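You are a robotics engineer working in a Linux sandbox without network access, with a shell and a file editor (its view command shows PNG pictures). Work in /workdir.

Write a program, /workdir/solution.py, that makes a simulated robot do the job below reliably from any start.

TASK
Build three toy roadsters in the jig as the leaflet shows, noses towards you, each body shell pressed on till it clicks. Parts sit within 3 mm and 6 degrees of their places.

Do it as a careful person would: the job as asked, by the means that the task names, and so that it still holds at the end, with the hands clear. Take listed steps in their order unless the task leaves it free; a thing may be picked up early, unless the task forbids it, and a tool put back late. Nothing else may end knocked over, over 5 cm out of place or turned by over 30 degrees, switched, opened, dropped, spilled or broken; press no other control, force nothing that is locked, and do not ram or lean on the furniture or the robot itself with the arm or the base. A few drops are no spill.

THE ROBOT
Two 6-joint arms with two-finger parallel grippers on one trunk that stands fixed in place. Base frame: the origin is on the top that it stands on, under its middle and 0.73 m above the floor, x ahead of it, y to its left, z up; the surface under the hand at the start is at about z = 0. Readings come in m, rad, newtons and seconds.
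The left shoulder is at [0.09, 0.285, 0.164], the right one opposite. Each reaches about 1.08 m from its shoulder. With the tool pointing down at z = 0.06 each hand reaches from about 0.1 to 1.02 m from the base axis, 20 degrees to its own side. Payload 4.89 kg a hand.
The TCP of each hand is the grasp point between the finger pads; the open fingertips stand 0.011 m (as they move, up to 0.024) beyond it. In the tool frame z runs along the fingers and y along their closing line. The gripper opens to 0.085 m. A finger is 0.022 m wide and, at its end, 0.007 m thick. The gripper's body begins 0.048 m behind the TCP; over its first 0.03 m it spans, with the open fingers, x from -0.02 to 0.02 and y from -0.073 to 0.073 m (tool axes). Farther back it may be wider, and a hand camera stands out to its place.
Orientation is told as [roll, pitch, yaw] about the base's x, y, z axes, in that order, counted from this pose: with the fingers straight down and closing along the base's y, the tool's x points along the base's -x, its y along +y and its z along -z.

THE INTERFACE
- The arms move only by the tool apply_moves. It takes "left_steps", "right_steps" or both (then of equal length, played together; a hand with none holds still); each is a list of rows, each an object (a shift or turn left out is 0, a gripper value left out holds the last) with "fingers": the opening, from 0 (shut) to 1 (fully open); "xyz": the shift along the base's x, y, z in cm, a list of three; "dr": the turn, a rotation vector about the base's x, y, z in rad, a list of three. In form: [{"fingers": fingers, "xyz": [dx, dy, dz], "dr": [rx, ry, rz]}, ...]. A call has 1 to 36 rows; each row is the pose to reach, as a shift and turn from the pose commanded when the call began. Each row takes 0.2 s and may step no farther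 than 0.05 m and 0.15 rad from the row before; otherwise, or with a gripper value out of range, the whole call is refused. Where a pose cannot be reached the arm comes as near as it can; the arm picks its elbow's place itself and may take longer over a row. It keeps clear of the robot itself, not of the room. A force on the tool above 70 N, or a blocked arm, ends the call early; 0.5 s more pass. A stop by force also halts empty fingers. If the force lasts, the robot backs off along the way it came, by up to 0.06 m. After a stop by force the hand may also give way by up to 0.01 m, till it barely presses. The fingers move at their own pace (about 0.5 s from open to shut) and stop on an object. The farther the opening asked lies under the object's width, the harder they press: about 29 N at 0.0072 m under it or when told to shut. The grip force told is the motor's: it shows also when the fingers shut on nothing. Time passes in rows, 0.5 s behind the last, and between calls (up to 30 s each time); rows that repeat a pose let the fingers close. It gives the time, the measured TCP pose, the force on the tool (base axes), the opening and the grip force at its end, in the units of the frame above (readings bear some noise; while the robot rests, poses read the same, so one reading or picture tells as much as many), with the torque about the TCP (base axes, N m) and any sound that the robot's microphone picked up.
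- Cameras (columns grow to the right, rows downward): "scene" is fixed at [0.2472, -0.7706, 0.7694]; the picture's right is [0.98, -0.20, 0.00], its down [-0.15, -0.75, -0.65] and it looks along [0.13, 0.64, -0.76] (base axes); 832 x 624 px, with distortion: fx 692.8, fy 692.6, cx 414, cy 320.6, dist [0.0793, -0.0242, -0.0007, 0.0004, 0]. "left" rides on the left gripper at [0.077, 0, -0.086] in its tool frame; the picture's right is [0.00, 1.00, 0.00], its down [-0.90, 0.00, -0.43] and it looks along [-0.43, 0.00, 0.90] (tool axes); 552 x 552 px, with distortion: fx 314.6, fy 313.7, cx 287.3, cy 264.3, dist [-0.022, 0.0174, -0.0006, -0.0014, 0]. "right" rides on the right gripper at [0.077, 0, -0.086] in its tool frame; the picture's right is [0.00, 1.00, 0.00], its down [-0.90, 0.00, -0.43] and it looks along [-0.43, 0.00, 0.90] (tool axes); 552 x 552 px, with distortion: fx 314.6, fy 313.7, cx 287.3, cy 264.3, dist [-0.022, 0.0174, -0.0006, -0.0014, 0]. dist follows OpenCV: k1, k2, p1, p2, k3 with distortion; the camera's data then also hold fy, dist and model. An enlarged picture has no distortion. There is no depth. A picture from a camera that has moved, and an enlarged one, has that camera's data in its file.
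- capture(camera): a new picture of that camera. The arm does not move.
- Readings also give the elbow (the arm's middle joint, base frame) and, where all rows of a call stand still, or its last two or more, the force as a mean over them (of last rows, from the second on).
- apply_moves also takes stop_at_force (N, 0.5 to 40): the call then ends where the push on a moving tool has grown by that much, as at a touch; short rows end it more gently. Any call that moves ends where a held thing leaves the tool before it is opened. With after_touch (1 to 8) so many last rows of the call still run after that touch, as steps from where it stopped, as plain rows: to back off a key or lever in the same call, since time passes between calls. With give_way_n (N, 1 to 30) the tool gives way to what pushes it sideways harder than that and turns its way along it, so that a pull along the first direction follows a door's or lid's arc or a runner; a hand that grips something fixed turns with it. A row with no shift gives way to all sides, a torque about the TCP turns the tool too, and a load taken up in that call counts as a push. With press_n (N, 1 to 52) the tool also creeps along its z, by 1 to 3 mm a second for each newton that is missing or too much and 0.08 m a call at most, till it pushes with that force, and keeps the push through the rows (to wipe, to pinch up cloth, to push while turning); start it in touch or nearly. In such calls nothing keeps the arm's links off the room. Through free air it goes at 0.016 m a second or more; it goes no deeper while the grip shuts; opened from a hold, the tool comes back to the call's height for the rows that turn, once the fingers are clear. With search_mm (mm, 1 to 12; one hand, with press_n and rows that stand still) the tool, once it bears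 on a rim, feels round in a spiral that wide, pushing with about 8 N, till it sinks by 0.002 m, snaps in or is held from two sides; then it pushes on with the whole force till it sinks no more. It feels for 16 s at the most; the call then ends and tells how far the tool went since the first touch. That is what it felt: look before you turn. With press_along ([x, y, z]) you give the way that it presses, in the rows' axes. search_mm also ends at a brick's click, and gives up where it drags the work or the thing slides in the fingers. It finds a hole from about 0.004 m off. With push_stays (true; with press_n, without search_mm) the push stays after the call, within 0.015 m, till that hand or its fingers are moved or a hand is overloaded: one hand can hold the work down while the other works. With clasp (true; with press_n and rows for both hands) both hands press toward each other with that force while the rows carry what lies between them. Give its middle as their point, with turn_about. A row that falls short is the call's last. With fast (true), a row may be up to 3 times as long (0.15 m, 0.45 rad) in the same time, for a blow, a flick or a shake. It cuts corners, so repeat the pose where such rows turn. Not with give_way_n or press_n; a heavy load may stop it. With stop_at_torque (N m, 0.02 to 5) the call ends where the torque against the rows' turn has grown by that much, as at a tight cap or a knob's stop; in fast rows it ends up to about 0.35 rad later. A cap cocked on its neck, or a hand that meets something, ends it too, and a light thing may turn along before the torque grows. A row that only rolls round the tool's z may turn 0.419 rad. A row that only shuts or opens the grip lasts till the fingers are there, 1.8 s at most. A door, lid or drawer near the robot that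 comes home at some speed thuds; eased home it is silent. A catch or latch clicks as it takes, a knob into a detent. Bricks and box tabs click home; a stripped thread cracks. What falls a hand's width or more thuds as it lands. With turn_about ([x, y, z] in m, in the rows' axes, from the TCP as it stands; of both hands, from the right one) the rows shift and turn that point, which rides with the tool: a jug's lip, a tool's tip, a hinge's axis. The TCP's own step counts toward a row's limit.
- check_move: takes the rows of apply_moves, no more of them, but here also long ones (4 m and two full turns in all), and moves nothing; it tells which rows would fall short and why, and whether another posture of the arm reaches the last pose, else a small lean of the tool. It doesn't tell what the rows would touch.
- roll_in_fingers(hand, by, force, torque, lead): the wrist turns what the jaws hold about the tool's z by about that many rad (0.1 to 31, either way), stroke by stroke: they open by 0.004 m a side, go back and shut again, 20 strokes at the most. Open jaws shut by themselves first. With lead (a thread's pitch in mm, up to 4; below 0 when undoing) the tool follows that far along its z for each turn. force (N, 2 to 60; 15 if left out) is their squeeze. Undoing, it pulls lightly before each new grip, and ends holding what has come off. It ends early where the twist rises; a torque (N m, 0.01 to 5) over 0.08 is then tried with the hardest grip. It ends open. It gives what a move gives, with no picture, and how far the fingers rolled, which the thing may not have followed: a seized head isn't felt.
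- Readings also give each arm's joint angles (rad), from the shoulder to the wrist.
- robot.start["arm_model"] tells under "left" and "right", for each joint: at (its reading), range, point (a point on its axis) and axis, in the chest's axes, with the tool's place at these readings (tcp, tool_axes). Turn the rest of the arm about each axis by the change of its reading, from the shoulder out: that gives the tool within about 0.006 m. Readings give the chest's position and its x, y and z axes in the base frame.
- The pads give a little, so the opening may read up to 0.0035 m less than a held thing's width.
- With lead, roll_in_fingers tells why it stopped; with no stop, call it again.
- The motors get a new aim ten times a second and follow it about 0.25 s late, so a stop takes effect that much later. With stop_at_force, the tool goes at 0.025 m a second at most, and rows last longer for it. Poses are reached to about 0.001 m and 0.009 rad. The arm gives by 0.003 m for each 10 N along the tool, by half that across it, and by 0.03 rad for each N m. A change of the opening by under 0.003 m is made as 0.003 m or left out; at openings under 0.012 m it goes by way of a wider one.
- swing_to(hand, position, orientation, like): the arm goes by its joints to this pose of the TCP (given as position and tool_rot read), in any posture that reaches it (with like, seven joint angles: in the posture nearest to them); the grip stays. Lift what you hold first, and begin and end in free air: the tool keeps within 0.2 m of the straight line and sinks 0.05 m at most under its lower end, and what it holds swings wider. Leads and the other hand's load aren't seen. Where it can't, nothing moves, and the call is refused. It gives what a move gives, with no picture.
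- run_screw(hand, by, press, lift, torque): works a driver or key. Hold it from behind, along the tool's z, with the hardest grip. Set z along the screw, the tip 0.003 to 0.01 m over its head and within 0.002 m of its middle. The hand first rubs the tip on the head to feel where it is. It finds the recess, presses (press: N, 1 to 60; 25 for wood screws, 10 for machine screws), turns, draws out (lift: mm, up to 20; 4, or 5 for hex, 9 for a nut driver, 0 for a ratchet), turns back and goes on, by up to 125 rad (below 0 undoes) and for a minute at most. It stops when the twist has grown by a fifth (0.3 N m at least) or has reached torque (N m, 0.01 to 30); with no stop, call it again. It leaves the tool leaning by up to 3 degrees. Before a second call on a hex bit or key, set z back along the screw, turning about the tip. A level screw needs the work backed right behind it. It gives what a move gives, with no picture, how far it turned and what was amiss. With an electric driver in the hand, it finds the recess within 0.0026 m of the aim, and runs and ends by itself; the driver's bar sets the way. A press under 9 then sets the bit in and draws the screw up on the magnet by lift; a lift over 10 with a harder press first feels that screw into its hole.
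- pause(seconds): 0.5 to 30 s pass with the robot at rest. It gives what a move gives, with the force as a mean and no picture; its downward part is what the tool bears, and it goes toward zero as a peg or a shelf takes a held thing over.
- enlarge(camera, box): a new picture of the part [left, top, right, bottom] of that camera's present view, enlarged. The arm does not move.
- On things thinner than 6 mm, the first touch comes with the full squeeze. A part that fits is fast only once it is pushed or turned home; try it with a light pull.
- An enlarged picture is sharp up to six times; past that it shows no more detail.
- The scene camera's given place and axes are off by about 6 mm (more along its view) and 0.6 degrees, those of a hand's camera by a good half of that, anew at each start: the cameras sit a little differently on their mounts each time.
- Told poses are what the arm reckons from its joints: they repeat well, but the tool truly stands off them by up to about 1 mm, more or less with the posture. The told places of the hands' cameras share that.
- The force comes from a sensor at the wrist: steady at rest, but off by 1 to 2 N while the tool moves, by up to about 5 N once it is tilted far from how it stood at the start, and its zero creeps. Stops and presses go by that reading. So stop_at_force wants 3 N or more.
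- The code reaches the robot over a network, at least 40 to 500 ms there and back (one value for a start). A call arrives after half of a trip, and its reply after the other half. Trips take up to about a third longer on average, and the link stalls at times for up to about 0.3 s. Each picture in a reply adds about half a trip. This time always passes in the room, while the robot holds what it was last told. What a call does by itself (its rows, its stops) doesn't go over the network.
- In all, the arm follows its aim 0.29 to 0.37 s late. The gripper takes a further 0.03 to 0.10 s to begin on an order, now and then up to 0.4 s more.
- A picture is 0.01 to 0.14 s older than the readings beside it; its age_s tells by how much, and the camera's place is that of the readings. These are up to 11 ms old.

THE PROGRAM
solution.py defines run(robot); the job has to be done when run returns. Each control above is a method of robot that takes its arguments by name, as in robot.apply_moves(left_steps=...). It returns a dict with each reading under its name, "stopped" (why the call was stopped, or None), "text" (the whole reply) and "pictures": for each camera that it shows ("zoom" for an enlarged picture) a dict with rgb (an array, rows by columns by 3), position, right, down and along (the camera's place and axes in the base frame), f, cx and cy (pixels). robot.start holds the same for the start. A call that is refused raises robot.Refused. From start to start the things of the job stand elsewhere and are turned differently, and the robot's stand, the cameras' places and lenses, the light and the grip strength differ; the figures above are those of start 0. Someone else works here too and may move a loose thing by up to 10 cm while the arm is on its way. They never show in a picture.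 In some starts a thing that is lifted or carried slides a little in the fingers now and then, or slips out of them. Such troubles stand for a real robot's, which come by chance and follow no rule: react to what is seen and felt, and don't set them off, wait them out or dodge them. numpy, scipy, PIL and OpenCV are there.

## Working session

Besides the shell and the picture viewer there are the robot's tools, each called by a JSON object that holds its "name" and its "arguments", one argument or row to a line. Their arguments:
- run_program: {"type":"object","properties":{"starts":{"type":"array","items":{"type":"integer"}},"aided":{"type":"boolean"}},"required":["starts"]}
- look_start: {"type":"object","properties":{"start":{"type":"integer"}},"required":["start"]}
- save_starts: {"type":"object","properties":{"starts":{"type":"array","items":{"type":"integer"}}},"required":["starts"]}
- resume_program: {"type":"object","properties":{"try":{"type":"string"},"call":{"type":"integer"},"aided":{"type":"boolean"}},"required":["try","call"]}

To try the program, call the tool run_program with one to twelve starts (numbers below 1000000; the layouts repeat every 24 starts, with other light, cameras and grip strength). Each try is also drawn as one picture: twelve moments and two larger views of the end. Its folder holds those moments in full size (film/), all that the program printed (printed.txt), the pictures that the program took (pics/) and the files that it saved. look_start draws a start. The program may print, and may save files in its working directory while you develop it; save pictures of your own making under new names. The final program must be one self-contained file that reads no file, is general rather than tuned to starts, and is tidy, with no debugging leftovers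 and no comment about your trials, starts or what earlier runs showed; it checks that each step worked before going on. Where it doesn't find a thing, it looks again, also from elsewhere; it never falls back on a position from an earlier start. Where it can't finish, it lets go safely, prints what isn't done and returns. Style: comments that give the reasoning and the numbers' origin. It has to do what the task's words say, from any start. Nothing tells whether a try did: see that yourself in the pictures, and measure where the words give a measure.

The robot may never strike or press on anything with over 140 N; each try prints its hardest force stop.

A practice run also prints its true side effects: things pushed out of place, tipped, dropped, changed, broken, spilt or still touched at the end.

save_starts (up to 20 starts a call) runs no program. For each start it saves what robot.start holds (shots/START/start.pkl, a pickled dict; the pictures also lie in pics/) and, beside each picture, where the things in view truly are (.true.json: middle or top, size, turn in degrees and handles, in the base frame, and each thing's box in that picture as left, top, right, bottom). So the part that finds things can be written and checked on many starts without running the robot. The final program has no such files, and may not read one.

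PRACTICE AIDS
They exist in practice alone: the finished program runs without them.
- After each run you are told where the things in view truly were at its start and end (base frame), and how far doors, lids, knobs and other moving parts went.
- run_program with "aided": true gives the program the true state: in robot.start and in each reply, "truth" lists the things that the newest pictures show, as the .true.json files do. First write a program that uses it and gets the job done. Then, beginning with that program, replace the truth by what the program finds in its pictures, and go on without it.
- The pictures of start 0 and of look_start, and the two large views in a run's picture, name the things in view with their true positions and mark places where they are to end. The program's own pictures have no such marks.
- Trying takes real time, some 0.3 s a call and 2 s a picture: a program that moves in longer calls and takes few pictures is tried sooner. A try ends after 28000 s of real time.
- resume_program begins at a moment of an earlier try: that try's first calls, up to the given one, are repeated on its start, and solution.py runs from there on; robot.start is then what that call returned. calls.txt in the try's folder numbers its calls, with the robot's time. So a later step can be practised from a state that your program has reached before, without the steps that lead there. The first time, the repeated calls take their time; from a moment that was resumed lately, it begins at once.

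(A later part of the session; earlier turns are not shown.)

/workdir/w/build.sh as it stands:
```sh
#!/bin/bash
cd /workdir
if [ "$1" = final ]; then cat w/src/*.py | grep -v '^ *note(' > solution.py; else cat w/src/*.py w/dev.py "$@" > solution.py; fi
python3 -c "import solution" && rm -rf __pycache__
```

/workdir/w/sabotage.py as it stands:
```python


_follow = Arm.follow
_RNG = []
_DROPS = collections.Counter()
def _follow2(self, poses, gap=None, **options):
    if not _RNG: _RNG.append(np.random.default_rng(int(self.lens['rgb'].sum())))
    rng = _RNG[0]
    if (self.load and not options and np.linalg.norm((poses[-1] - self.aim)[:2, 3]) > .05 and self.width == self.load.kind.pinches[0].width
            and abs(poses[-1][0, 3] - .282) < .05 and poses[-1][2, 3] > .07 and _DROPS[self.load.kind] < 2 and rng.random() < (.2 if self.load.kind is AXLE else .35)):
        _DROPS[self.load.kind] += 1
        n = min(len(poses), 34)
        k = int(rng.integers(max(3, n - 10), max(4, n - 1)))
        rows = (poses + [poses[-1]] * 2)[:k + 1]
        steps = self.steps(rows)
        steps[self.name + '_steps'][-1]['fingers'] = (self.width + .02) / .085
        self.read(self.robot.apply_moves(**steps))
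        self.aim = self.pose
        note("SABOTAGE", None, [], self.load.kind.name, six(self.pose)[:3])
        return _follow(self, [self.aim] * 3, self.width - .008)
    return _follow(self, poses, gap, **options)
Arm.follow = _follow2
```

```bash
cd /workdir && cp solution.py w/final_candidate_1.py && w/build.sh w/sabotage.py
```

```text
(no output)
```

{"name": "run_program", "arguments": {
  "starts": [90,91,92,93,94,95],
  "aided": true
}}

```text
start 90: the program ran to its end; ended at 1770 s after 649 calls; force stops 0; side effects: none; picture: runs/025_start90/film.png
truly, at the start (base frame, m): roadster chassis middle [0.179, 0.135, 0.007], turned -63.0 degrees; wheel axle middle [0.37, 0.293, 0.013], turned 11.0 degrees; seat tub middle [0.389, -0.157, 0.013], turned -24.0 degrees; roadster chassis middle [0.256, 0.244, 0.007], turned -87.0 degrees; wheel axle middle [0.376, 0.261, 0.013], turned 11.0 degrees; wheel axle middle [0.382, 0.23, 0.013], turned 11.0 degrees; seat tub middle [0.374, -0.353, 0.013], turned -24.0 degrees; roadster chassis middle [0.214, 0.309, 0.007], turned -86.0 degrees; wheel axle middle [0.388, 0.198, 0.013], turned 11.0 degrees; wheel axle middle [0.394, 0.167, 0.013], turned 11.0 degrees; seat tub middle [0.325, -0.48, 0.013], turned -106.0 degrees; body shell middle [0.144, -0.187, 0.015], turned -106.0 degrees; body shell middle [0.269, -0.272, 0.015], turned -85.0 degrees; body shell middle [0.256, -0.35, 0.015], turned -77.0 degrees; roadster leaflet middle [0.558, -0.283, 0.133], turned -91.0 degrees; axle rack middle [0.379, 0.246, 0.004], turned -79.0 degrees
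truly, at the end (base frame, m): wheel axle middle [0.316, -0.118, 0.018], turned -90.0 degrees; wheel axle middle [0.316, 0.057, 0.018], turned 90.0 degrees; seat tub middle [0.281, -0.03, 0.031], turned -88.0 degrees; roadster chassis middle [0.281, -0.031, 0.022], turned -88.0 degrees; wheel axle middle [0.249, -0.033, 0.019], turned -88.0 degrees; wheel axle middle [0.315, -0.031, 0.019], turned -88.0 degrees; seat tub middle [0.283, -0.118, 0.03], turned -90.0 degrees; roadster chassis middle [0.282, 0.057, 0.021], turned -90.0 degrees; wheel axle middle [0.249, -0.118, 0.018], turned -90.0 degrees; wheel axle middle [0.25, 0.057, 0.018], turned -90.0 degrees; seat tub middle [0.283, 0.057, 0.03], turned -91.0 degrees; body shell middle [0.281, -0.119, 0.031], turned -90.0 degrees; body shell middle [0.281, -0.031, 0.031], turned -88.0 degrees; body shell middle [0.282, 0.057, 0.031], turned -90.0 degrees
Trying again: the chassis slipped out of the fingers.
Trying again: the chassis slipped out of the fingers.
Trying again: the wheel axle slipped out of the fingers.
Trying again: the wheel axle slipped out of the fingers.
Trying again: the seat tub slipped out of the fingers.
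Trying again: the seat tub slipped out of the fingers.
Trying again: the body shell slipped out of the fingers.
Trying again: the fingers met something beside the body shell.
Trying again: the fingers met something beside the body shell.
Trying again: the fingers met something beside the body shell.
Trying again: the body shell slipped out of the fingers.
Trying again: the body shell slipped out of the fingers.
Trying again: the body shell slipped out of the fingers.
Three roadsters stand in the jig.
END 1770s sim, 2918s real

start 91: the program ran to its end; ended at 1667 s after 609 calls; force stops 0; side effects: none; picture: runs/025_start91/film.png
truly, at the start (base frame, m): roadster chassis middle [0.188, 0.196, 0.007], turned -84.0 degrees; wheel axle middle [0.484, 0.342, 0.013], turned -26.0 degrees; wheel axle middle [0.47, 0.313, 0.013], turned -26.0 degrees; seat tub middle [0.292, -0.174, 0.013], turned -13.0 degrees; roadster chassis middle [0.141, 0.278, 0.007], turned -93.0 degrees; wheel axle middle [0.456, 0.284, 0.013], turned -26.0 degrees; wheel axle middle [0.442, 0.255, 0.013], turned -26.0 degrees; seat tub middle [0.337, -0.357, 0.013], turned 18.0 degrees; roadster chassis middle [0.211, 0.379, 0.007], turned -74.0 degrees; wheel axle middle [0.428, 0.227, 0.013], turned -26.0 degrees; wheel axle middle [0.414, 0.198, 0.013], turned -26.0 degrees; seat tub middle [0.25, -0.423, 0.013], turned -110.0 degrees; body shell middle [0.267, -0.259, 0.015], turned -89.0 degrees; roadster leaflet middle [0.538, -0.255, 0.133], turned -102.0 degrees; axle rack middle [0.449, 0.27, 0.004], turned -116.0 degrees
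truly, at the end (base frame, m): roadster chassis middle [0.281, 0.02, 0.021], turned -90.0 degrees; wheel axle middle [0.25, 0.02, 0.018], turned -90.0 degrees; wheel axle middle [0.249, -0.069, 0.018], turned -90.0 degrees; seat tub middle [0.283, -0.068, 0.03], turned -90.0 degrees; roadster chassis middle [0.281, -0.068, 0.021], turned -90.0 degrees; wheel axle middle [0.249, 0.108, 0.018], turned -90.0 degrees; wheel axle middle [0.316, 0.108, 0.018], turned 90.0 degrees; seat tub middle [0.283, 0.02, 0.03], turned -91.0 degrees; wheel axle middle [0.316, 0.019, 0.018], turned -90.0 degrees; wheel axle middle [0.316, -0.069, 0.018], turned 89.0 degrees; seat tub middle [0.283, 0.109, 0.03], turned -90.0 degrees; body shell middle [0.281, -0.068, 0.031], turned -90.0 degrees; body shell middle [0.281, 0.02, 0.031], turned -90.0 degrees; body shell middle [0.281, 0.108, 0.031], turned -90.0 degrees
Trying again: the chassis slipped out of the fingers.
Trying again: the chassis slipped out of the fingers.
Trying again: the chassis is not where it was seen.
Trying again: the wheel axle slipped out of the fingers.
Trying again: the wheel axle slipped out of the fingers.
Trying again: the seat tub slipped out of the fingers.
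Trying again: the seat tub slipped out of the fingers.
Trying again: the body shell slipped out of the fingers.
Three roadsters stand in the jig.
END 1667s sim, 2758s real

start 92: the program ran to its end; ended at 844 s after 402 calls; force stops 0; side effects: none; picture: runs/025_start92/film.png
truly, at the start (base frame, m): roadster chassis middle [0.17, 0.242, 0.007], turned -83.0 degrees; wheel axle middle [0.447, 0.33, 0.013], turned 17.0 degrees; wheel axle middle [0.456, 0.299, 0.013], turned 17.0 degrees; seat tub middle [0.374, -0.112, 0.013], turned -22.0 degrees; roadster chassis middle [0.301, 0.328, 0.007], turned -67.0 degrees; wheel axle middle [0.466, 0.268, 0.013], turned 17.0 degrees; wheel axle middle [0.475, 0.238, 0.013], turned 17.0 degrees; seat tub middle [0.36, -0.273, 0.013], turned 15.0 degrees; roadster chassis middle [0.272, 0.436, 0.007], turned -113.0 degrees; wheel axle middle [0.484, 0.207, 0.013], turned 17.0 degrees; wheel axle middle [0.493, 0.176, 0.013], turned 17.0 degrees; body shell middle [0.234, -0.112, 0.015], turned -92.0 degrees; body shell middle [0.231, -0.203, 0.015], turned -87.0 degrees; body shell middle [0.233, -0.28, 0.015], turned -92.0 degrees; roadster leaflet middle [0.539, -0.283, 0.133], turned -83.0 degrees; axle rack middle [0.47, 0.253, 0.004], turned -73.0 degrees
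truly, at the end (base frame, m): wheel axle middle [0.315, -0.019, 0.018], turned -90.0 degrees; wheel axle middle [0.25, 0.158, 0.018], turned 90.0 degrees; seat tub middle [0.283, 0.07, 0.03], turned -90.0 degrees; roadster chassis middle [0.281, -0.019, 0.021], turned -90.0 degrees; wheel axle middle [0.249, -0.018, 0.018], turned -90.0 degrees; wheel axle middle [0.316, 0.07, 0.018], turned -90.0 degrees; seat tub middle [0.282, -0.019, 0.03], turned -91.0 degrees; roadster chassis middle [0.282, 0.07, 0.021], turned -90.0 degrees; wheel axle middle [0.249, 0.07, 0.018], turned -90.0 degrees; wheel axle middle [0.316, 0.158, 0.018], turned -90.0 degrees; seat tub middle [0.283, 0.158, 0.03], turned -90.0 degrees; body shell middle [0.281, -0.019, 0.031], turned -90.0 degrees; body shell middle [0.282, 0.07, 0.031], turned -90.0 degrees; body shell middle [0.282, 0.158, 0.031], turned -90.0 degrees
Trying again: the chassis slipped out of the fingers.
Trying again: the chassis slipped out of the fingers.
Trying again: the wheel axle slipped out of the fingers.
Trying again: the wheel axle slipped out of the fingers.
Three roadsters stand in the jig.
END 844s sim, 1334s real

start 93: the program ran to its end; ended at 748 s after 359 calls; force stops 0; side effects: none; picture: runs/025_start93/film.png
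truly, at the start (base frame, m): roadster chassis middle [0.19, 0.18, 0.007], turned -89.0 degrees; wheel axle middle [0.444, 0.355, 0.013], turned -29.0 degrees; wheel axle middle [0.428, 0.327, 0.013], turned -29.0 degrees; seat tub middle [0.363, -0.261, 0.013], turned 1.0 degrees; roadster chassis middle [0.257, 0.246, 0.007], turned -96.0 degrees; wheel axle middle [0.413, 0.299, 0.013], turned -29.0 degrees; wheel axle middle [0.397, 0.271, 0.013], turned -29.0 degrees; seat tub middle [0.369, -0.377, 0.013], turned 2.0 degrees; roadster chassis middle [0.193, 0.329, 0.007], turned -75.0 degrees; wheel axle middle [0.382, 0.243, 0.013], turned -29.0 degrees; wheel axle middle [0.366, 0.215, 0.013], turned -29.0 degrees; seat tub middle [0.333, -0.459, 0.013], turned -88.0 degrees; body shell middle [0.245, -0.291, 0.015], turned -101.0 degrees; body shell middle [0.241, -0.384, 0.015], turned -103.0 degrees; roadster leaflet middle [0.56, -0.351, 0.133], turned -105.0 degrees; axle rack middle [0.405, 0.285, 0.004], turned -119.0 degrees
truly, at the end (base frame, m): wheel axle middle [0.315, -0.03, 0.018], turned -90.0 degrees; wheel axle middle [0.315, -0.119, 0.018], turned -90.0 degrees; seat tub middle [0.283, -0.029, 0.03], turned -90.0 degrees; roadster chassis middle [0.281, -0.03, 0.021], turned -90.0 degrees; wheel axle middle [0.249, -0.119, 0.018], turned -90.0 degrees; wheel axle middle [0.25, -0.029, 0.018], turned -90.0 degrees; seat tub middle [0.283, -0.119, 0.03], turned -90.0 degrees; wheel axle middle [0.249, 0.058, 0.018], turned -90.0 degrees; wheel axle middle [0.315, 0.058, 0.018], turned -90.0 degrees; seat tub middle [0.282, 0.058, 0.03], turned -90.0 degrees; body shell middle [0.281, -0.119, 0.031], turned -90.0 degrees; body shell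 middle [0.281, -0.03, 0.031], turned -90.0 degrees; body shell middle [0.282, 0.058, 0.031], turned -90.0 degrees
Trying again: the chassis slipped out of the fingers.
Trying again: the body shell slipped out of the fingers.
Three roadsters stand in the jig.
END 748s sim, 1232s real

start 94: the program ran to its end; ended at 870 s after 398 calls; force stops 0; side effects: none; picture: runs/025_start94/film.png
truly, at the start (base frame, m): roadster chassis middle [0.146, 0.206, 0.007], turned -98.0 degrees; wheel axle middle [0.423, 0.375, 0.013], turned -4.0 degrees; wheel axle middle [0.42, 0.343, 0.013], turned -4.0 degrees; seat tub middle [0.395, -0.141, 0.013], turned -32.0 degrees; wheel axle middle [0.418, 0.311, 0.013], turned -4.0 degrees; wheel axle middle [0.415, 0.279, 0.013], turned -4.0 degrees; seat tub middle [0.409, -0.306, 0.013], turned -26.0 degrees; wheel axle middle [0.413, 0.247, 0.013], turned -4.0 degrees; wheel axle middle [0.41, 0.215, 0.013], turned -4.0 degrees; seat tub middle [0.362, -0.424, 0.013], turned -112.0 degrees; body shell middle [0.248, -0.173, 0.015], turned -104.0 degrees; body shell middle [0.258, -0.253, 0.015], turned -94.0 degrees; body shell middle [0.242, -0.325, 0.015], turned -90.0 degrees; roadster leaflet middle [0.587, -0.257, 0.133], turned -90.0 degrees; axle rack middle [0.417, 0.296, 0.004], turned -94.0 degrees
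truly, at the end (base frame, m): roadster chassis middle [0.281, 0.02, 0.021], turned -90.0 degrees; wheel axle middle [0.315, -0.067, 0.018], turned -91.0 degrees; wheel axle middle [0.315, 0.107, 0.018], turned -90.0 degrees; seat tub middle [0.282, -0.068, 0.03], turned -90.0 degrees; roadster chassis middle [0.281, -0.068, 0.021], turned -90.0 degrees; wheel axle middle [0.249, 0.019, 0.018], turned -90.0 degrees; wheel axle middle [0.249, 0.107, 0.018], turned -90.0 degrees; seat tub middle [0.282, 0.02, 0.03], turned -90.0 degrees; wheel axle middle [0.249, -0.068, 0.018], turned -90.0 degrees; wheel axle middle [0.315, 0.02, 0.018], turned -89.0 degrees; seat tub middle [0.282, 0.108, 0.03], turned -90.0 degrees; body shell middle [0.281, -0.068, 0.031], turned -90.0 degrees; body shell middle [0.281, 0.02, 0.031], turned -89.0 degrees; body shell middle [0.282, 0.107, 0.031], turned -90.0 degrees
Trying again: the chassis slipped out of the fingers.
Trying again: the wheel axle slipped out of the fingers.
Trying again: the wheel axle slipped out of the fingers.
Trying again: the seat tub slipped out of the fingers.
Three roadsters stand in the jig.
END 870s sim, 1401s real

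start 95: the program ran to its end; ended at 992 s after 442 calls; force stops 0; side effects: none; picture: runs/025_start95/film.png
truly, at the start (base frame, m): roadster chassis middle [0.126, 0.138, 0.007], turned -47.0 degrees; wheel axle middle [0.416, 0.34, 0.013], turned -19.0 degrees; wheel axle middle [0.405, 0.31, 0.013], turned -19.0 degrees; seat tub middle [0.372, -0.227, 0.013], turned -12.0 degrees; roadster chassis middle [0.177, 0.233, 0.007], turned -94.0 degrees; wheel axle middle [0.394, 0.28, 0.013], turned -19.0 degrees; wheel axle middle [0.384, 0.25, 0.013], turned -19.0 degrees; seat tub middle [0.351, -0.371, 0.013], turned -13.0 degrees; roadster chassis middle [0.18, 0.331, 0.007], turned -90.0 degrees; wheel axle middle [0.373, 0.22, 0.013], turned -19.0 degrees; wheel axle middle [0.363, 0.189, 0.013], turned -19.0 degrees; seat tub middle [0.288, -0.473, 0.013], turned -77.0 degrees; body shell middle [0.246, -0.211, 0.015], turned -86.0 degrees; body shell middle [0.236, -0.287, 0.015], turned -88.0 degrees; body shell middle [0.21, -0.382, 0.015], turned -100.0 degrees; roadster leaflet middle [0.526, -0.379, 0.133], turned -95.0 degrees
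truly, at the end (base frame, m): roadster chassis middle [0.281, -0.031, 0.021], turned -90.0 degrees; wheel axle middle [0.315, 0.058, 0.018], turned -90.0 degrees; wheel axle middle [0.25, -0.118, 0.018], turned -90.0 degrees; seat tub middle [0.283, -0.118, 0.03], turned -90.0 degrees; roadster chassis middle [0.281, -0.118, 0.021], turned -90.0 degrees; wheel axle middle [0.25, -0.031, 0.018], turned -90.0 degrees; wheel axle middle [0.316, -0.03, 0.018], turned -90.0 degrees; seat tub middle [0.283, -0.031, 0.03], turned -90.0 degrees; wheel axle middle [0.315, -0.118, 0.018], turned -88.0 degrees; wheel axle middle [0.25, 0.057, 0.018], turned -90.0 degrees; seat tub middle [0.282, 0.058, 0.03], turned -89.0 degrees; body shell middle [0.281, -0.118, 0.031], turned -90.0 degrees; body shell middle [0.281, -0.031, 0.031], turned -89.0 degrees; body shell middle [0.281, 0.057, 0.031], turned -89.0 degrees
Trying again: the chassis slipped out of the fingers.
Trying again: the chassis slipped out of the fingers.
Trying again: the wheel axle slipped out of the fingers.
Trying again: the fingers met something beside the wheel axle.
Trying again: the wheel axle slipped out of the fingers.
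Trying again: the seat tub slipped out of the fingers.
Three roadsters stand in the jig.
END 992s sim, 1606s real
```

```bash
cd /workdir && ls runs/025_start90 | head; tail -70 runs/025_start90/notes.txt | cut -c1-220
```

```text
calls.txt
film
film.png
log.pkl
notes.txt
pics
printed.txt
solution.py
[227 c489 1245s] grip  left 2.21 pinch 3 [0.0 10.0 0.0] 32.30 [273.7 3.9 33.3 -116.0 -0.6 -0.1] 
[228 c492 1278s] locate [0.75, 0.48] body shell [274.4 4.1 32.8 -114.4 -1.7 -0.9] [0.7 0.3 0.4 1.5 0.1 -1.2] TRUE [274, 17, 27] y-178 t116
[229 c495 1285s] TROUBLE  body shell of roadster 3 the fingers met something beside the body shell 
[230 c498 1288s] survey  hell0.75 
[231 c504 1297s] stray0 [0.6, 0.3] 2 TRUE [274, 17, 27] y-178 t116
[232 c504 1297s] stray [0.73, 0.68] body shell [279.6 49.9 0.0] 0.75 [273.9 4.0 33.1 -116.0 -0.6 -0.0] TRUE [274, 17, 27] y-178 t116
[233 c504 1297s] grip  left 2.37 pinch 3 [0.0 0.0 180.0] 32.30 [273.9 4.0 33.1 -116.0 -0.6 -0.0] 
[234 c507 1334s] locate [0.77, 0.54] body shell [274.4 3.9 33.1 -114.9 -1.3 -1.0] [0.6 0.0 -0.1 1.1 0.4 -1.0] TRUE [274, 17, 27] y-178 t116
[235 c510 1340s] TROUBLE  body shell of roadster 3 the fingers met something beside the body shell 
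[236 c513 1347s] survey  hell0.77 
[237 c519 1356s] stray0 [0.53, 0.28] 2 TRUE [274, 17, 27] y-178 t116
[238 c519 1356s] stray [0.73, 0.68] body shell [275.5 50.6 0.0] 0.74 [273.6 3.8 33.4 -115.9 -0.4 -0.0] TRUE [274, 17, 27] y-178 t116
[239 c519 1356s] grip  left 2.61 pinch 3 [18.8 -0.0 179.0] 32.30 [273.6 3.8 33.4 -115.9 -0.4 -0.0] 
[240 c522 1393s] locate [0.78, 0.44] body shell [274.9 3.9 33.6 -115.2 -1.3 -1.0] [1.4 -0.2 -0.0 0.7 0.3 -1.1] TRUE [274, 17, 27] y-178 t116
[241 c525 1400s] closed  18.90 [-0.3 0.2 -2.3 0.7 -0.0 -0.2] [-0.8, 4.1, 0.4] 22.70 
[242 c527 1403s] stop  left stopped in row 10 (left hand): the held thing left the tool; the commanded pose is now the measured one 11.50 [277.7 108.8 119.1 -18.8 18.7 -154.8] 
[243 c527 1403s] TROUBLE  body shell of roadster 3 the body shell slipped out of the fingers 
[244 c530 1409s] survey  hell0.52 
[245 c536 1420s] stray0 [0.36, 0.27] 2 TRUE [287, 150, 14] y140 t177
[246 c536 1420s] stray [0.6, 0.65] body shell [277.7 108.8 0.0] 0.63 [288.3 149.3 29.5 169.0 -61.5 -7.2] TRUE [287, 150, 14] y140 t177
[247 c536 1420s] grip  left 0.19 pinch 8 [0.0 57.0 -0.0] 15.00 [288.3 149.3 29.5 169.0 -61.5 -7.2] 
[248 c539 1454s] locate [0.75, 0.0] body shell [288.7 149.2 25.9 -166.4 60.3 14.9] [0.6 -0.2 3.6 0.5 -5.5 -0.2] TRUE [287, 150, 14] y140 t177
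[249 c539 1454s] grip  left 0.94 pinch 7 [0.0 42.0 0.0] 15.00 [288.7 149.2 25.9 -166.4 60.3 14.9] 
[250 c542 1458s] locate [0.72, 0.23] body shell [287.7 149.5 30.8 167.8 -60.9 -4.0] [-1.8 0.4 -4.7 -1.1 7.9 0.2] TRUE [287, 150, 14] y140 t177
[251 c542 1458s] grip  left -0.50 pinch 7 [0.0 57.0 -0.0] 15.00 [287.7 149.5 30.8 167.8 -60.9 -4.0] 
[252 c545 1461s] locate [0.68, 0.0] body shell [287.6 149.6 29.3 168.4 -61.2 -5.5] [-0.0 -0.0 1.5 0.3 -1.2 0.1] TRUE [287, 150, 14] y140 t177
[253 c548 1468s] closed  3.20 [0.8 -0.2 0.0 -0.0 0.1 -0.1] [0.3, 0.1, -1.0] 33.40 
[254 c551 1478s] laid  [249.9 240.1 51.8 26.3 -56.0 45.5] 60.01 hand 62.91 
  check: left hand would fall short: row 3, 4, 5, 6, 7, 8, 9, 10, 11, 12, 13, 14, 15, 16, 17, 18, 19, 20, 21, 22, 23, 24, 25 (row 3: the arm would meet the robot's body;
[255 c557 1490s] survey   
[256 c563 1501s] stray0 [0.26, 0.0] 0 
[257 c563 1501s] stray [0.76, 0.33] body shell [250.0 240.0 0.0] 0.76 [223.9 311.0 26.4 -66.8 -111.1 69.8] TRUE [213, 303, 21] y-61 t116
[258 c565 1531s] grip  right 3.56 pinch 3 [0.0 -12.0 0.0] 32.30 [223.9 311.0 26.4 -66.8 -111.1 69.8] 
[259 c568 1537s] locate [0.76] body shell [223.9 309.1 28.4 -68.0 -111.1 69.7] [-1.6 -2.2 -0.1 -0.4 0.1 0.8] TRUE [213, 303, 21] y-61 t116
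[260 c571 1544s] closed  18.40 [-0.5 -0.4 -1.3 0.2 0.3 -0.0] [-3.4, -1.2, 3.2] 19.70 
[261 c573 1547s] stop  right stopped in row 10 (right hand): the held thing left the tool; the commanded pose is now the measured one 12.00 [222.6 273.5 115.3 20.0 6.6 114.4] 
[262 c573 1547s] TROUBLE  body shell of roadster 3 the body shell slipped out of the fingers 
[263 c578 1557s] survey   
[264 c584 1567s] stray0 [0.2, 0.0] 0 
[265 c584 1567s] stray [0.69, 0.52] body shell [222.6 273.5 0.0] 0.64 [249.0 341.0 26.5 -23.6 170.8 1.9] TRUE [252, 342, 12] y16 t172
[266 c584 1567s] grip  left -0.65 pinch 1 [-85.9 0.0 158.2] 55.60 [249.0 341.0 26.5 -23.6 170.8 1.9] 
[267 c587 1591s] locate [0.78] body shell [249.4 340.5 29.1 -23.9 169.4 1.3] [-0.5 -0.5 -2.5 0.6 -1.3 -0.3] TRUE [252, 342, 12] y16 t172
[268 c590 1598s] closed  41.60 [0.1 0.1 -1.3 -0.1 0.1 -0.0] [-2.0, 1.8, 3.3] 22.20 
[269 c593 1607s] laid  [250.5 240.2 50.4 -31.8 54.2 55.3] 60.11 hand 62.80 
[270 c598 1616s] survey  hell0.86 
[271 c604 1629s] stray0 [0.88, 0.28] 1 TRUE [242, 223, 15] y61 t0
[272 c604 1629s] stray [0.87, 0.31] body shell [250.0 240.0 0.0] 0.86 [241.7 224.0 -1.2 -0.5 0.0 61.0] TRUE [242, 223, 15] y61 t0
[273 c606 1661s] grip  right 0.19 pinch 0 [0.0 0.0 0.0] 55.60 [241.7 224.0 -1.2 -0.5 0.0 61.0] 
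[274 c609 1666s] locate [0.83] body shell [242.5 223.9 -0.3 -0.5 -0.3 61.0] [0.3 -0.8 0.9 -0.2 -0.2 0.1] TRUE [242, 223, 15] y61 t0
[275 c612 1673s] closed  41.60 [0.5 -0.4 -0.5 -0.3 -0.0 0.1] [-0.4, 0.1, 0.4] 21.60 
[276 c613 1673s] held [0.8] stayed 0.80 [0.1 -0.1 0.4 0.1 0.2 -0.5] 0.80 [-0.1 -0.1 0.7 0.1 0.3 -0.5] 41.60 TRUE [242, 223, 15] y61 t0
[277 c615 1678s] SABOTAGE  body shell [280.9 57.3 82.4] 
[278 c616 1680s] TROUBLE  body shell of roadster 3 the body shell slipped out of the fingers 
[279 c621 1688s] survey   
[280 c627 1698s] stray0 [0.38, 0.66] 1 TRUE [281, 58, 32] y1 t0
[281 c627 1698s] stray [0.78, 0.74] body shell [280.9 57.3 0.0] 0.79 [281.4 58.2 17.2 1.0 0.4 1.0] TRUE [281, 58, 32] y1 t0
[282 c627 1698s] grip  left -0.59 pinch 0 [0.0 0.0 0.0] 55.60 [281.4 58.2 17.2 1.0 0.4 1.0] 
[283 c630 1730s] locate [0.76, 0.58] body shell [281.3 58.2 17.2 1.0 0.2 0.9] [-0.2 0.0 -0.0 0.0 -0.3 -0.1] TRUE [281, 58, 32] y1 t0
[284 c633 1738s] closed  43.70 [-0.3 -0.0 -0.2 -0.0 0.0 0.0] [-0.2, 1.3, 0.2] 30.70 
[285 c634 1738s] held [0.83] stayed 0.85 [0.5 0.1 -0.1 -0.5 -0.4 0.0] 0.86 [0.6 -0.0 -0.3 -0.7 -0.5 -0.0] 43.70 TRUE [281, 58, 32] y1 t0
[286 c637 1742s] held [0.89] stayed 0.89 [0.1 -0.0 -0.0 -0.1 0.1 -0.0] 0.89 [0.1 -0.0 -0.1 -0.2 0.0 -0.0] 43.70 TRUE [282, 57, 71] y0 t0
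[287 c637 1742s] over [0.89, 0.34] [-0.2 -0.5 40.1 -0.1 0.1 0.4] jig [-0.1 0.0 0.2 0.0 0.0 0.0] TRUE [282, 57, 71] y0 t0
[288 c639 1750s] touch  [-0.4 0.1 1.0 -0.1 0.1 -0.2] [-0.3, 1.3, 0.9] True 43.70 
[289 c640 1753s] press  18 [282.9 57.1 42.8 0.4 0.3 -0.6] [-3.4, 3.5, 18.1] None 43.70 
[290 c641 1756s] heard  snap 
[291 c641 1756s] press  27 [282.6 57.2 41.9 0.5 0.3 -0.5] [-6.1, 6.4, 25.8] snap 43.70 
[292 c644 1760s] seated [0.87, 0.73] body shell of roadster 3 [-0.4 -0.2 -0.4 -0.2 -0.3 -0.1] jig [-0.4 -0.1 0.1 0.0 0.0 0.1] TRUE [282, 57, 31] y0 t0
[293 c647 1764s] final [0.84] [0.4 -0.1 0.3] [-0.0 0.0 -0.3] TRUE [281, -119, 31] y0 t0
[294 c647 1764s] final [0.77] [-0.1 -0.2 1.2] [-0.4 0.2 2.3] TRUE [281, -31, 31] y2 t3
[295 c647 1764s] final [0.77] [0.5 -0.7 0.2] [-0.1 0.0 -0.4] TRUE [282, 57, 31] y0 t0
```

View /workdir/runs/025_start90/film.png

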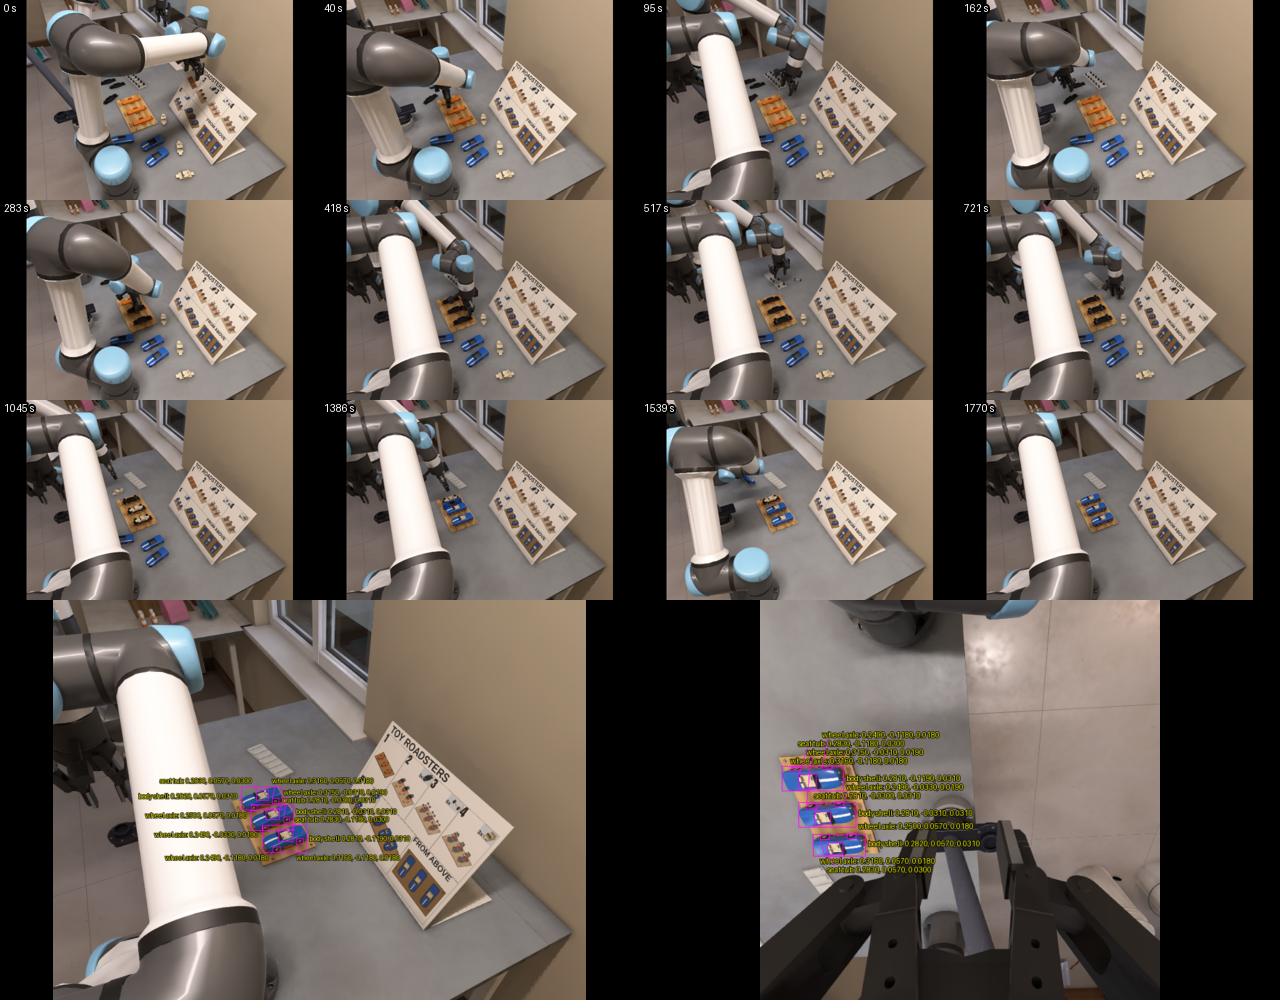

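```bash
cd /workdir && grep -n "def renest" -A22 w/src/70_handling.py; grep -n "def fill" -A36 w/src/70_handling.py; grep -n "def inspect" -A22 w/src/70_handling.py; cat w/exp_renest.py; cat w/ed.py; grep -h " final " runs/02[0-5]*/notes.txt | cut -c1-120 | awk '{$1="";$2="";$3="";print}' | head -80
```

```text
315:def renest(bench, arm, chassis):
316-    """If the chassis in that slot has left its nest, lift the whole roadster back by its shell."""
317-    if np.linalg.norm(difference(chassis.part.pose, chassis.pose)[:2]) > 1.4 * MM:
318-        back = chassis.pose @ inverse(chassis.part.pose)
319-        home = back @ arm.pose
320-        note("RENEST", None, [], six(inverse(chassis.pose) @ chassis.part.pose))
321-        # The arm still bears down, and has given by 0.3 mm for each newton.
322-        give = 0.3 * MM * arm.reply[arm.name + "_ft_force"][2]
323-        arm.move(shift(z=give + 3 * MM) @ arm.aim)
324-        note("lifted", None, [], difference(arm.pose, home)[:3] / MM, arm.reply[arm.name + "_ft_force"])
325-        arm.move(shift(z=3 * MM) @ home)
326-        arm.feel(shift(z=-1.5 * MM) @ home, 6)
327-        rock_in(bench, arm, home)
328-        for part in bench.roadster(chassis.nest):
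329-            part.pose = back @ part.pose
330-
331-
332-def look_at_seat(bench, arm, slot):
333-    """The part as it fits best in or just over the slot."""
334-    part = slot.kind.at(slot.pose)
335-    view = arm.look(np.concatenate([part.corners, apply(slot.pose, grid(0.06, 0.06, 0.06))]))
336-    refit_assembly(bench, view, slot.nest, [part])
337-    shifts = np.concatenate([grid(0.004, 0.003, MM) + (0, 0, z * MM) for z in range(10)])
350:def fill(bench, slot):
351-    """Fetch a part, put it into the slot, and see that it sits there.
352-
353-    A part that cannot be put in the way it had to be taken stays in the hand, to be laid down.
354-    """
355-    grip = close_in(bench, slot)
356-    slot.tried.append(grip.part.pose @ grip.hold)
357-    pick(bench, grip)
358-    slot.searched = 0
359-    if grip.pinch is not slot.kind.pinches[0]:
360-        return
361-    arm, clicks = grip.arm, grip.arm.clicks
362-    insert(bench, arm, slot)
363-    if slot.kind is SHELL:
364-        if press_home(arm, clicks):
365-            renest(bench, arm, slot.base)
366-        else:
367-            slot.fault = "was not heard to click"
368-    arm.release()
369-    part = look_at_seat(bench, arm, slot)
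370-    miss = difference(part.pose, slot.pose)
371-    # A seated part is within its play. A shell is fast by now, and is judged with its roadster.
372-    seated = part.merit > SEEN and (np.abs(miss) < spread(1.2, 1.6, 1.5, 2.3, 2, 4)).all()
373-    if not seated and slot.kind is not SHELL:
374-        raise Trouble(f"the {slot} is not in its seat")
375-    slot.part = part.at(displaced(slot.pose, seated * miss * (1, 1, 0, 0, 0, 1)))
376-
377-
378-# ---------------------------------------------------------------- the job
379-
380-ATTEMPTS = 16   # for one part; then the job is given up
381-
382-
383-def get_bearings(bench):
384-    find_leaflet(bench)
385-    find_jig(bench)
386-    for arm in bench.arms:
419:def inspect(bench):
420-    """Look at the finished roadsters, and note any that is off by the task's 3 mm or 6 degrees."""
421-    arm = bench.at_work
422-    if not bench.face(arm, bench.jig.middle, 0.24):
423-        raise Trouble("the finished roadsters cannot be looked at")
424-    view = arm.look(bench.jig.corners)
425-    refit_assembly(bench, view)
426-    for slot in bench.slots:
427-        if slot.kind is SHELL:
428-            seen = refit_lying(view, slot.part, 0.005, bench.around(slot.part))
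429-            miss = difference(seen.pose, slot.base.pose @ slot.seat)
430-            note("final", view, [seen], miss[:3] / MM, miss[3:] / DEG)
431-            offset, angle = np.linalg.norm(miss[:3]), np.linalg.norm(miss[3:])
432-            if seen.merit < SURE or offset > 3 * MM or angle > 6 * DEG:
433-                slot.fault = "is not seen in its place"
434-
435-
436-def withdraw(bench, arm):
437-    """Set down whatever the hand still holds, right where it is, and fold the arm away."""
438-    try:
439-        if arm.load:
440-            set_down(arm)
441-        bench.park(arm)


_fill = fill
def fill(bench, slot):
    if slot.kind is not CHASSIS or slot.nest == 2:
        return _fill(bench, slot)
    grip = close_in(bench, slot); pick(bench, grip); arm = grip.arm
    if grip.pinch is not CHASSIS.pinches[0]: return
    line_up(bench, arm, slot)
    goal = slot.pose @ shift((2.4, 2.0)[slot.nest] * MM) @ inverse(arm.load.pose)
    arm.feel(shift(z=slot.kind.entry) @ goal, 6, pace=5 * MM)
    arm.feel(shift(z=-1.5 * MM) @ goal, 6, pace=1.5 * MM)
    arm.release()
    part = look_at_seat(bench, arm, slot)
    slot.part = part.at(displaced(slot.pose, difference(part.pose, slot.pose) * (1, 1, 0, 0, 0, 1)))
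_renest = renest
def renest(bench, arm, chassis):
    if chassis.nest == 2:
        chassis.part.pose = shift(1.5 * MM) @ chassis.pose
    before = arm.pose
    _renest(bench, arm, chassis)
    note("RENESTED", None, [], difference(arm.pose, before)[:3] / MM, arm.reply[arm.name + "_ft_force"], arm.gap / MM)
def sub(f,a,b,n=1):
    import glob
    p=glob.glob('/workdir/w/src/'+f+'*')[0]; s=open(p).read(); assert a in s,(f,a); open(p,'w').write(s.replace(a,b,n))
def cut(f,a,b,new):
    import glob
    p=glob.glob('/workdir/w/src/'+f+'*')[0]; s=open(p).read(); i=s.index(a); j=len(s) if b is None else s.index(b,i); open(p,'w').write(s[:i]+new+s[j:])
   final [0.77] [0.1 -0.3 -0.2] [0.2 0.2 -0.2] TRUE [281, -119, 31] y0 t0
   final [0.83] [0.1 -0.6 -0.4] [0.0 0.3 0.5] TRUE [281, -31, 31] y0 t0
   final [0.7] [-0.0 -0.7 -0.1] [-0.1 0.4 0.4] TRUE [281, 57, 31] y0 t0
   final [0.85] [0.3 0.2 -0.0] [0.1 0.3 0.3] TRUE [281, -118, 31] y0 t0
   final [0.8] [0.3 -0.4 0.2] [0.1 -0.0 0.3] TRUE [281, -31, 31] y0 t0
   final [0.78] [-0.1 -0.2 0.3] [0.0 -0.0 -0.1] TRUE [281, 58, 31] y0 t0
   final [0.84] [0.2 -0.2 0.2] [0.1 0.1 0.4] TRUE [281, -19, 31] y0 t0
   final [0.76] [-0.2 -0.3 0.1] [0.0 0.1 0.0] TRUE [281, 69, 31] y0 t0
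   final [0.74] [0.1 -0.2 0.1] [-0.0 0.2 -0.0] TRUE [282, 158, 31] y0 t0
   final [0.82] [0.4 -0.2 0.1] [0.0 -0.2 -0.1] TRUE [281, -19, 31] y0 t0
   final [0.79] [0.1 0.3 0.4] [0.1 0.1 0.4] TRUE [281, 70, 31] y0 t0
   final [0.81] [0.6 -0.3 0.2] [-0.1 0.1 0.4] TRUE [282, 158, 31] y0 t0
   final [0.81] [-0.1 -0.3 0.0] [0.1 0.1 -0.2] TRUE [281, -119, 31] y0 t0
   final [0.83] [-0.0 -0.3 -0.3] [-0.1 0.1 -0.2] TRUE [281, -30, 31] y0 t0
   final [0.82] [0.1 0.3 -0.4] [-0.0 0.3 -0.2] TRUE [281, 58, 31] y0 t0
   final [0.82] [0.4 -0.3 -0.2] [0.2 0.2 0.1] TRUE [281, -118, 31] y0 t0
   final [0.79] [0.3 -0.2 0.1] [0.0 -0.1 0.7] TRUE [281, -30, 31] y0 t0
   final [0.77] [3.3 -0.5 1.1] [-0.1 -0.3 1.1] TRUE [284, 58, 31] y1 t1
   final [0.85] [0.3 0.1 0.4] [-0.0 -0.1 0.1] TRUE [281, -18, 31] y0 t0
   final [0.86] [0.3 -0.3 0.0] [-0.1 0.1 -0.1] TRUE [282, 70, 31] y0 t0
   final [0.73] [0.2 -0.5 0.1] [-0.2 0.2 0.1] TRUE [282, 158, 31] y0 t0
   final [0.84] [0.4 -0.2 0.2] [0.1 0.1 0.5] TRUE [281, -19, 31] y0 t0
   final [0.8] [0.2 -0.3 0.1] [-0.0 0.1 -0.2] TRUE [282, 69, 31] y0 t0
   final [0.79] [0.1 -0.7 0.3] [-0.1 -0.2 -0.3] TRUE [282, 157, 31] y0 t0
   final [0.81] [3.0 0.7 0.8] [-0.0 -0.2 -0.1] TRUE [284, -118, 31] y0 t1
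   final [0.83] [0.0 -0.4 -0.2] [-0.0 0.3 0.3] TRUE [281, -30, 31] y0 t0
   final [0.8] [0.2 -0.6 -0.1] [0.0 0.1 0.3] TRUE [281, 58, 31] y0 t0
   final [0.87] [3.3 -0.1 1.3] [0.1 -0.4 -0.3] TRUE [284, -69, 31] y0 t1
   final [0.83] [0.1 -0.3 0.2] [-0.0 0.2 0.1] TRUE [281, 20, 31] y0 t0
   final [0.82] [0.1 -0.5 0.1] [0.0 -0.0 -0.4] TRUE [281, 108, 31] y0 t0
   final [0.82] [1.9 0.6 0.9] [0.1 -0.3 -0.4] TRUE [283, -18, 31] y0 t1
   final [0.83] [0.3 -0.5 0.0] [-0.0 0.1 -0.1] TRUE [282, 69, 31] y0 t0
   final [0.8] [0.3 -0.2 0.2] [0.0 0.2 0.3] TRUE [282, 158, 31] y0 t0
   final [0.81] [2.4 0.8 0.9] [0.3 -0.5 0.2] TRUE [283, -18, 31] y0 t1
   final [0.81] [0.3 0.6 -0.2] [0.0 0.3 0.4] TRUE [281, 70, 31] y0 t0
   final [0.76] [0.4 -0.5 0.0] [-0.2 0.4 0.5] TRUE [282, 157, 31] y0 t0
   final [0.75] [0.2 0.3 -0.0] [-0.0 0.0 0.1] TRUE [281, -118, 31] y0 t0
   final [0.79] [0.1 -0.1 -0.2] [0.1 0.1 0.2] TRUE [281, -30, 31] y0 t0
   final [0.72] [-0.8 0.1 -0.1] [0.1 0.1 0.4] TRUE [280, 58, 31] y0 t0
   final [0.85] [0.3 -0.1 0.2] [-0.0 0.1 0.4] TRUE [281, -68, 31] y0 t0
   final [0.82] [0.3 -0.4 0.3] [0.0 0.2 0.3] TRUE [281, 20, 31] y0 t0
   final [0.76] [-0.2 -0.4 0.2] [-0.1 -0.1 -0.1] TRUE [281, 108, 31] y0 t0
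   final [0.85] [0.4 0.4 0.2] [0.1 0.2 -0.0] TRUE [281, -18, 31] y0 t0
   final [0.83] [0.3 -0.4 0.3] [0.0 0.1 -0.4] TRUE [281, 70, 31] y-1 t0
   final [0.81] [0.0 -0.2 0.2] [0.0 0.1 -0.5] TRUE [281, 158, 31] y-1 t0
   final [0.83] [0.2 0.2 -0.2] [0.1 0.2 -0.5] TRUE [281, -18, 31] y0 t0
   final [0.82] [0.4 0.2 -0.1] [0.0 0.1 0.3] TRUE [281, 70, 31] y0 t0
   final [0.76] [0.3 -1.0 0.4] [-0.0 0.1 -0.0] TRUE [281, 157, 31] y0 t0
   final [0.84] [0.4 -0.1 0.3] [-0.0 0.0 -0.3] TRUE [281, -119, 31] y0 t0
   final [0.77] [-0.1 -0.2 1.2] [-0.4 0.2 2.3] TRUE [281, -31, 31] y2 t3
   final [0.77] [0.5 -0.7 0.2] [-0.1 0.0 -0.4] TRUE [282, 57, 31] y0 t0
   final [0.74] [0.5 -0.3 -0.0] [0.0 0.2 -0.0] TRUE [281, -68, 31] y0 t0
   final [0.81] [0.4 -0.5 -0.4] [0.0 0.1 0.3] TRUE [281, 20, 31] y0 t0
   final [0.71] [0.4 0.3 -0.3] [0.2 0.2 -0.0] TRUE [281, 108, 31] y0 t0
   final [0.85] [-0.2 -0.3 0.3] [0.1 -0.1 -0.3] TRUE [281, -19, 31] y0 t0
   final [0.86] [0.4 0.0 0.0] [-0.1 0.2 -0.0] TRUE [282, 70, 31] y0 t0
   final [0.83] [0.4 -0.2 0.2] [-0.0 0.1 -0.0] TRUE [282, 158, 31] y0 t0
   final [0.77] [0.2 -0.3 0.2] [0.0 0.1 0.0] TRUE [281, -119, 31] y0 t0
   final [0.82] [0.4 0.3 -0.3] [-0.1 0.2 -0.0] TRUE [281, -30, 31] y0 t0
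   final [0.78] [0.3 0.3 -0.2] [0.1 0.2 -0.2] TRUE [282, 58, 31] y0 t0
   final [0.85] [0.1 0.3 0.2] [0.1 0.1 -0.1] TRUE [281, -68, 31] y0 t0
   final [0.83] [0.1 -0.4 0.2] [0.0 0.1 0.7] TRUE [281, 20, 31] y1 t0
   final [0.82] [0.1 -0.8 0.3] [-0.0 0.2 -0.4] TRUE [282, 107, 31] y0 t0
   final [0.86] [0.2 0.2 0.4] [-0.0 0.0 -0.1] TRUE [281, -118, 31] y0 t0
   final [0.83] [0.3 -0.5 0.3] [-0.0 0.2 0.5] TRUE [281, -31, 31] y1 t0
   final [0.84] [0.3 -0.6 0.2] [0.1 -0.2 0.3] TRUE [281, 57, 31] y1 t0
```

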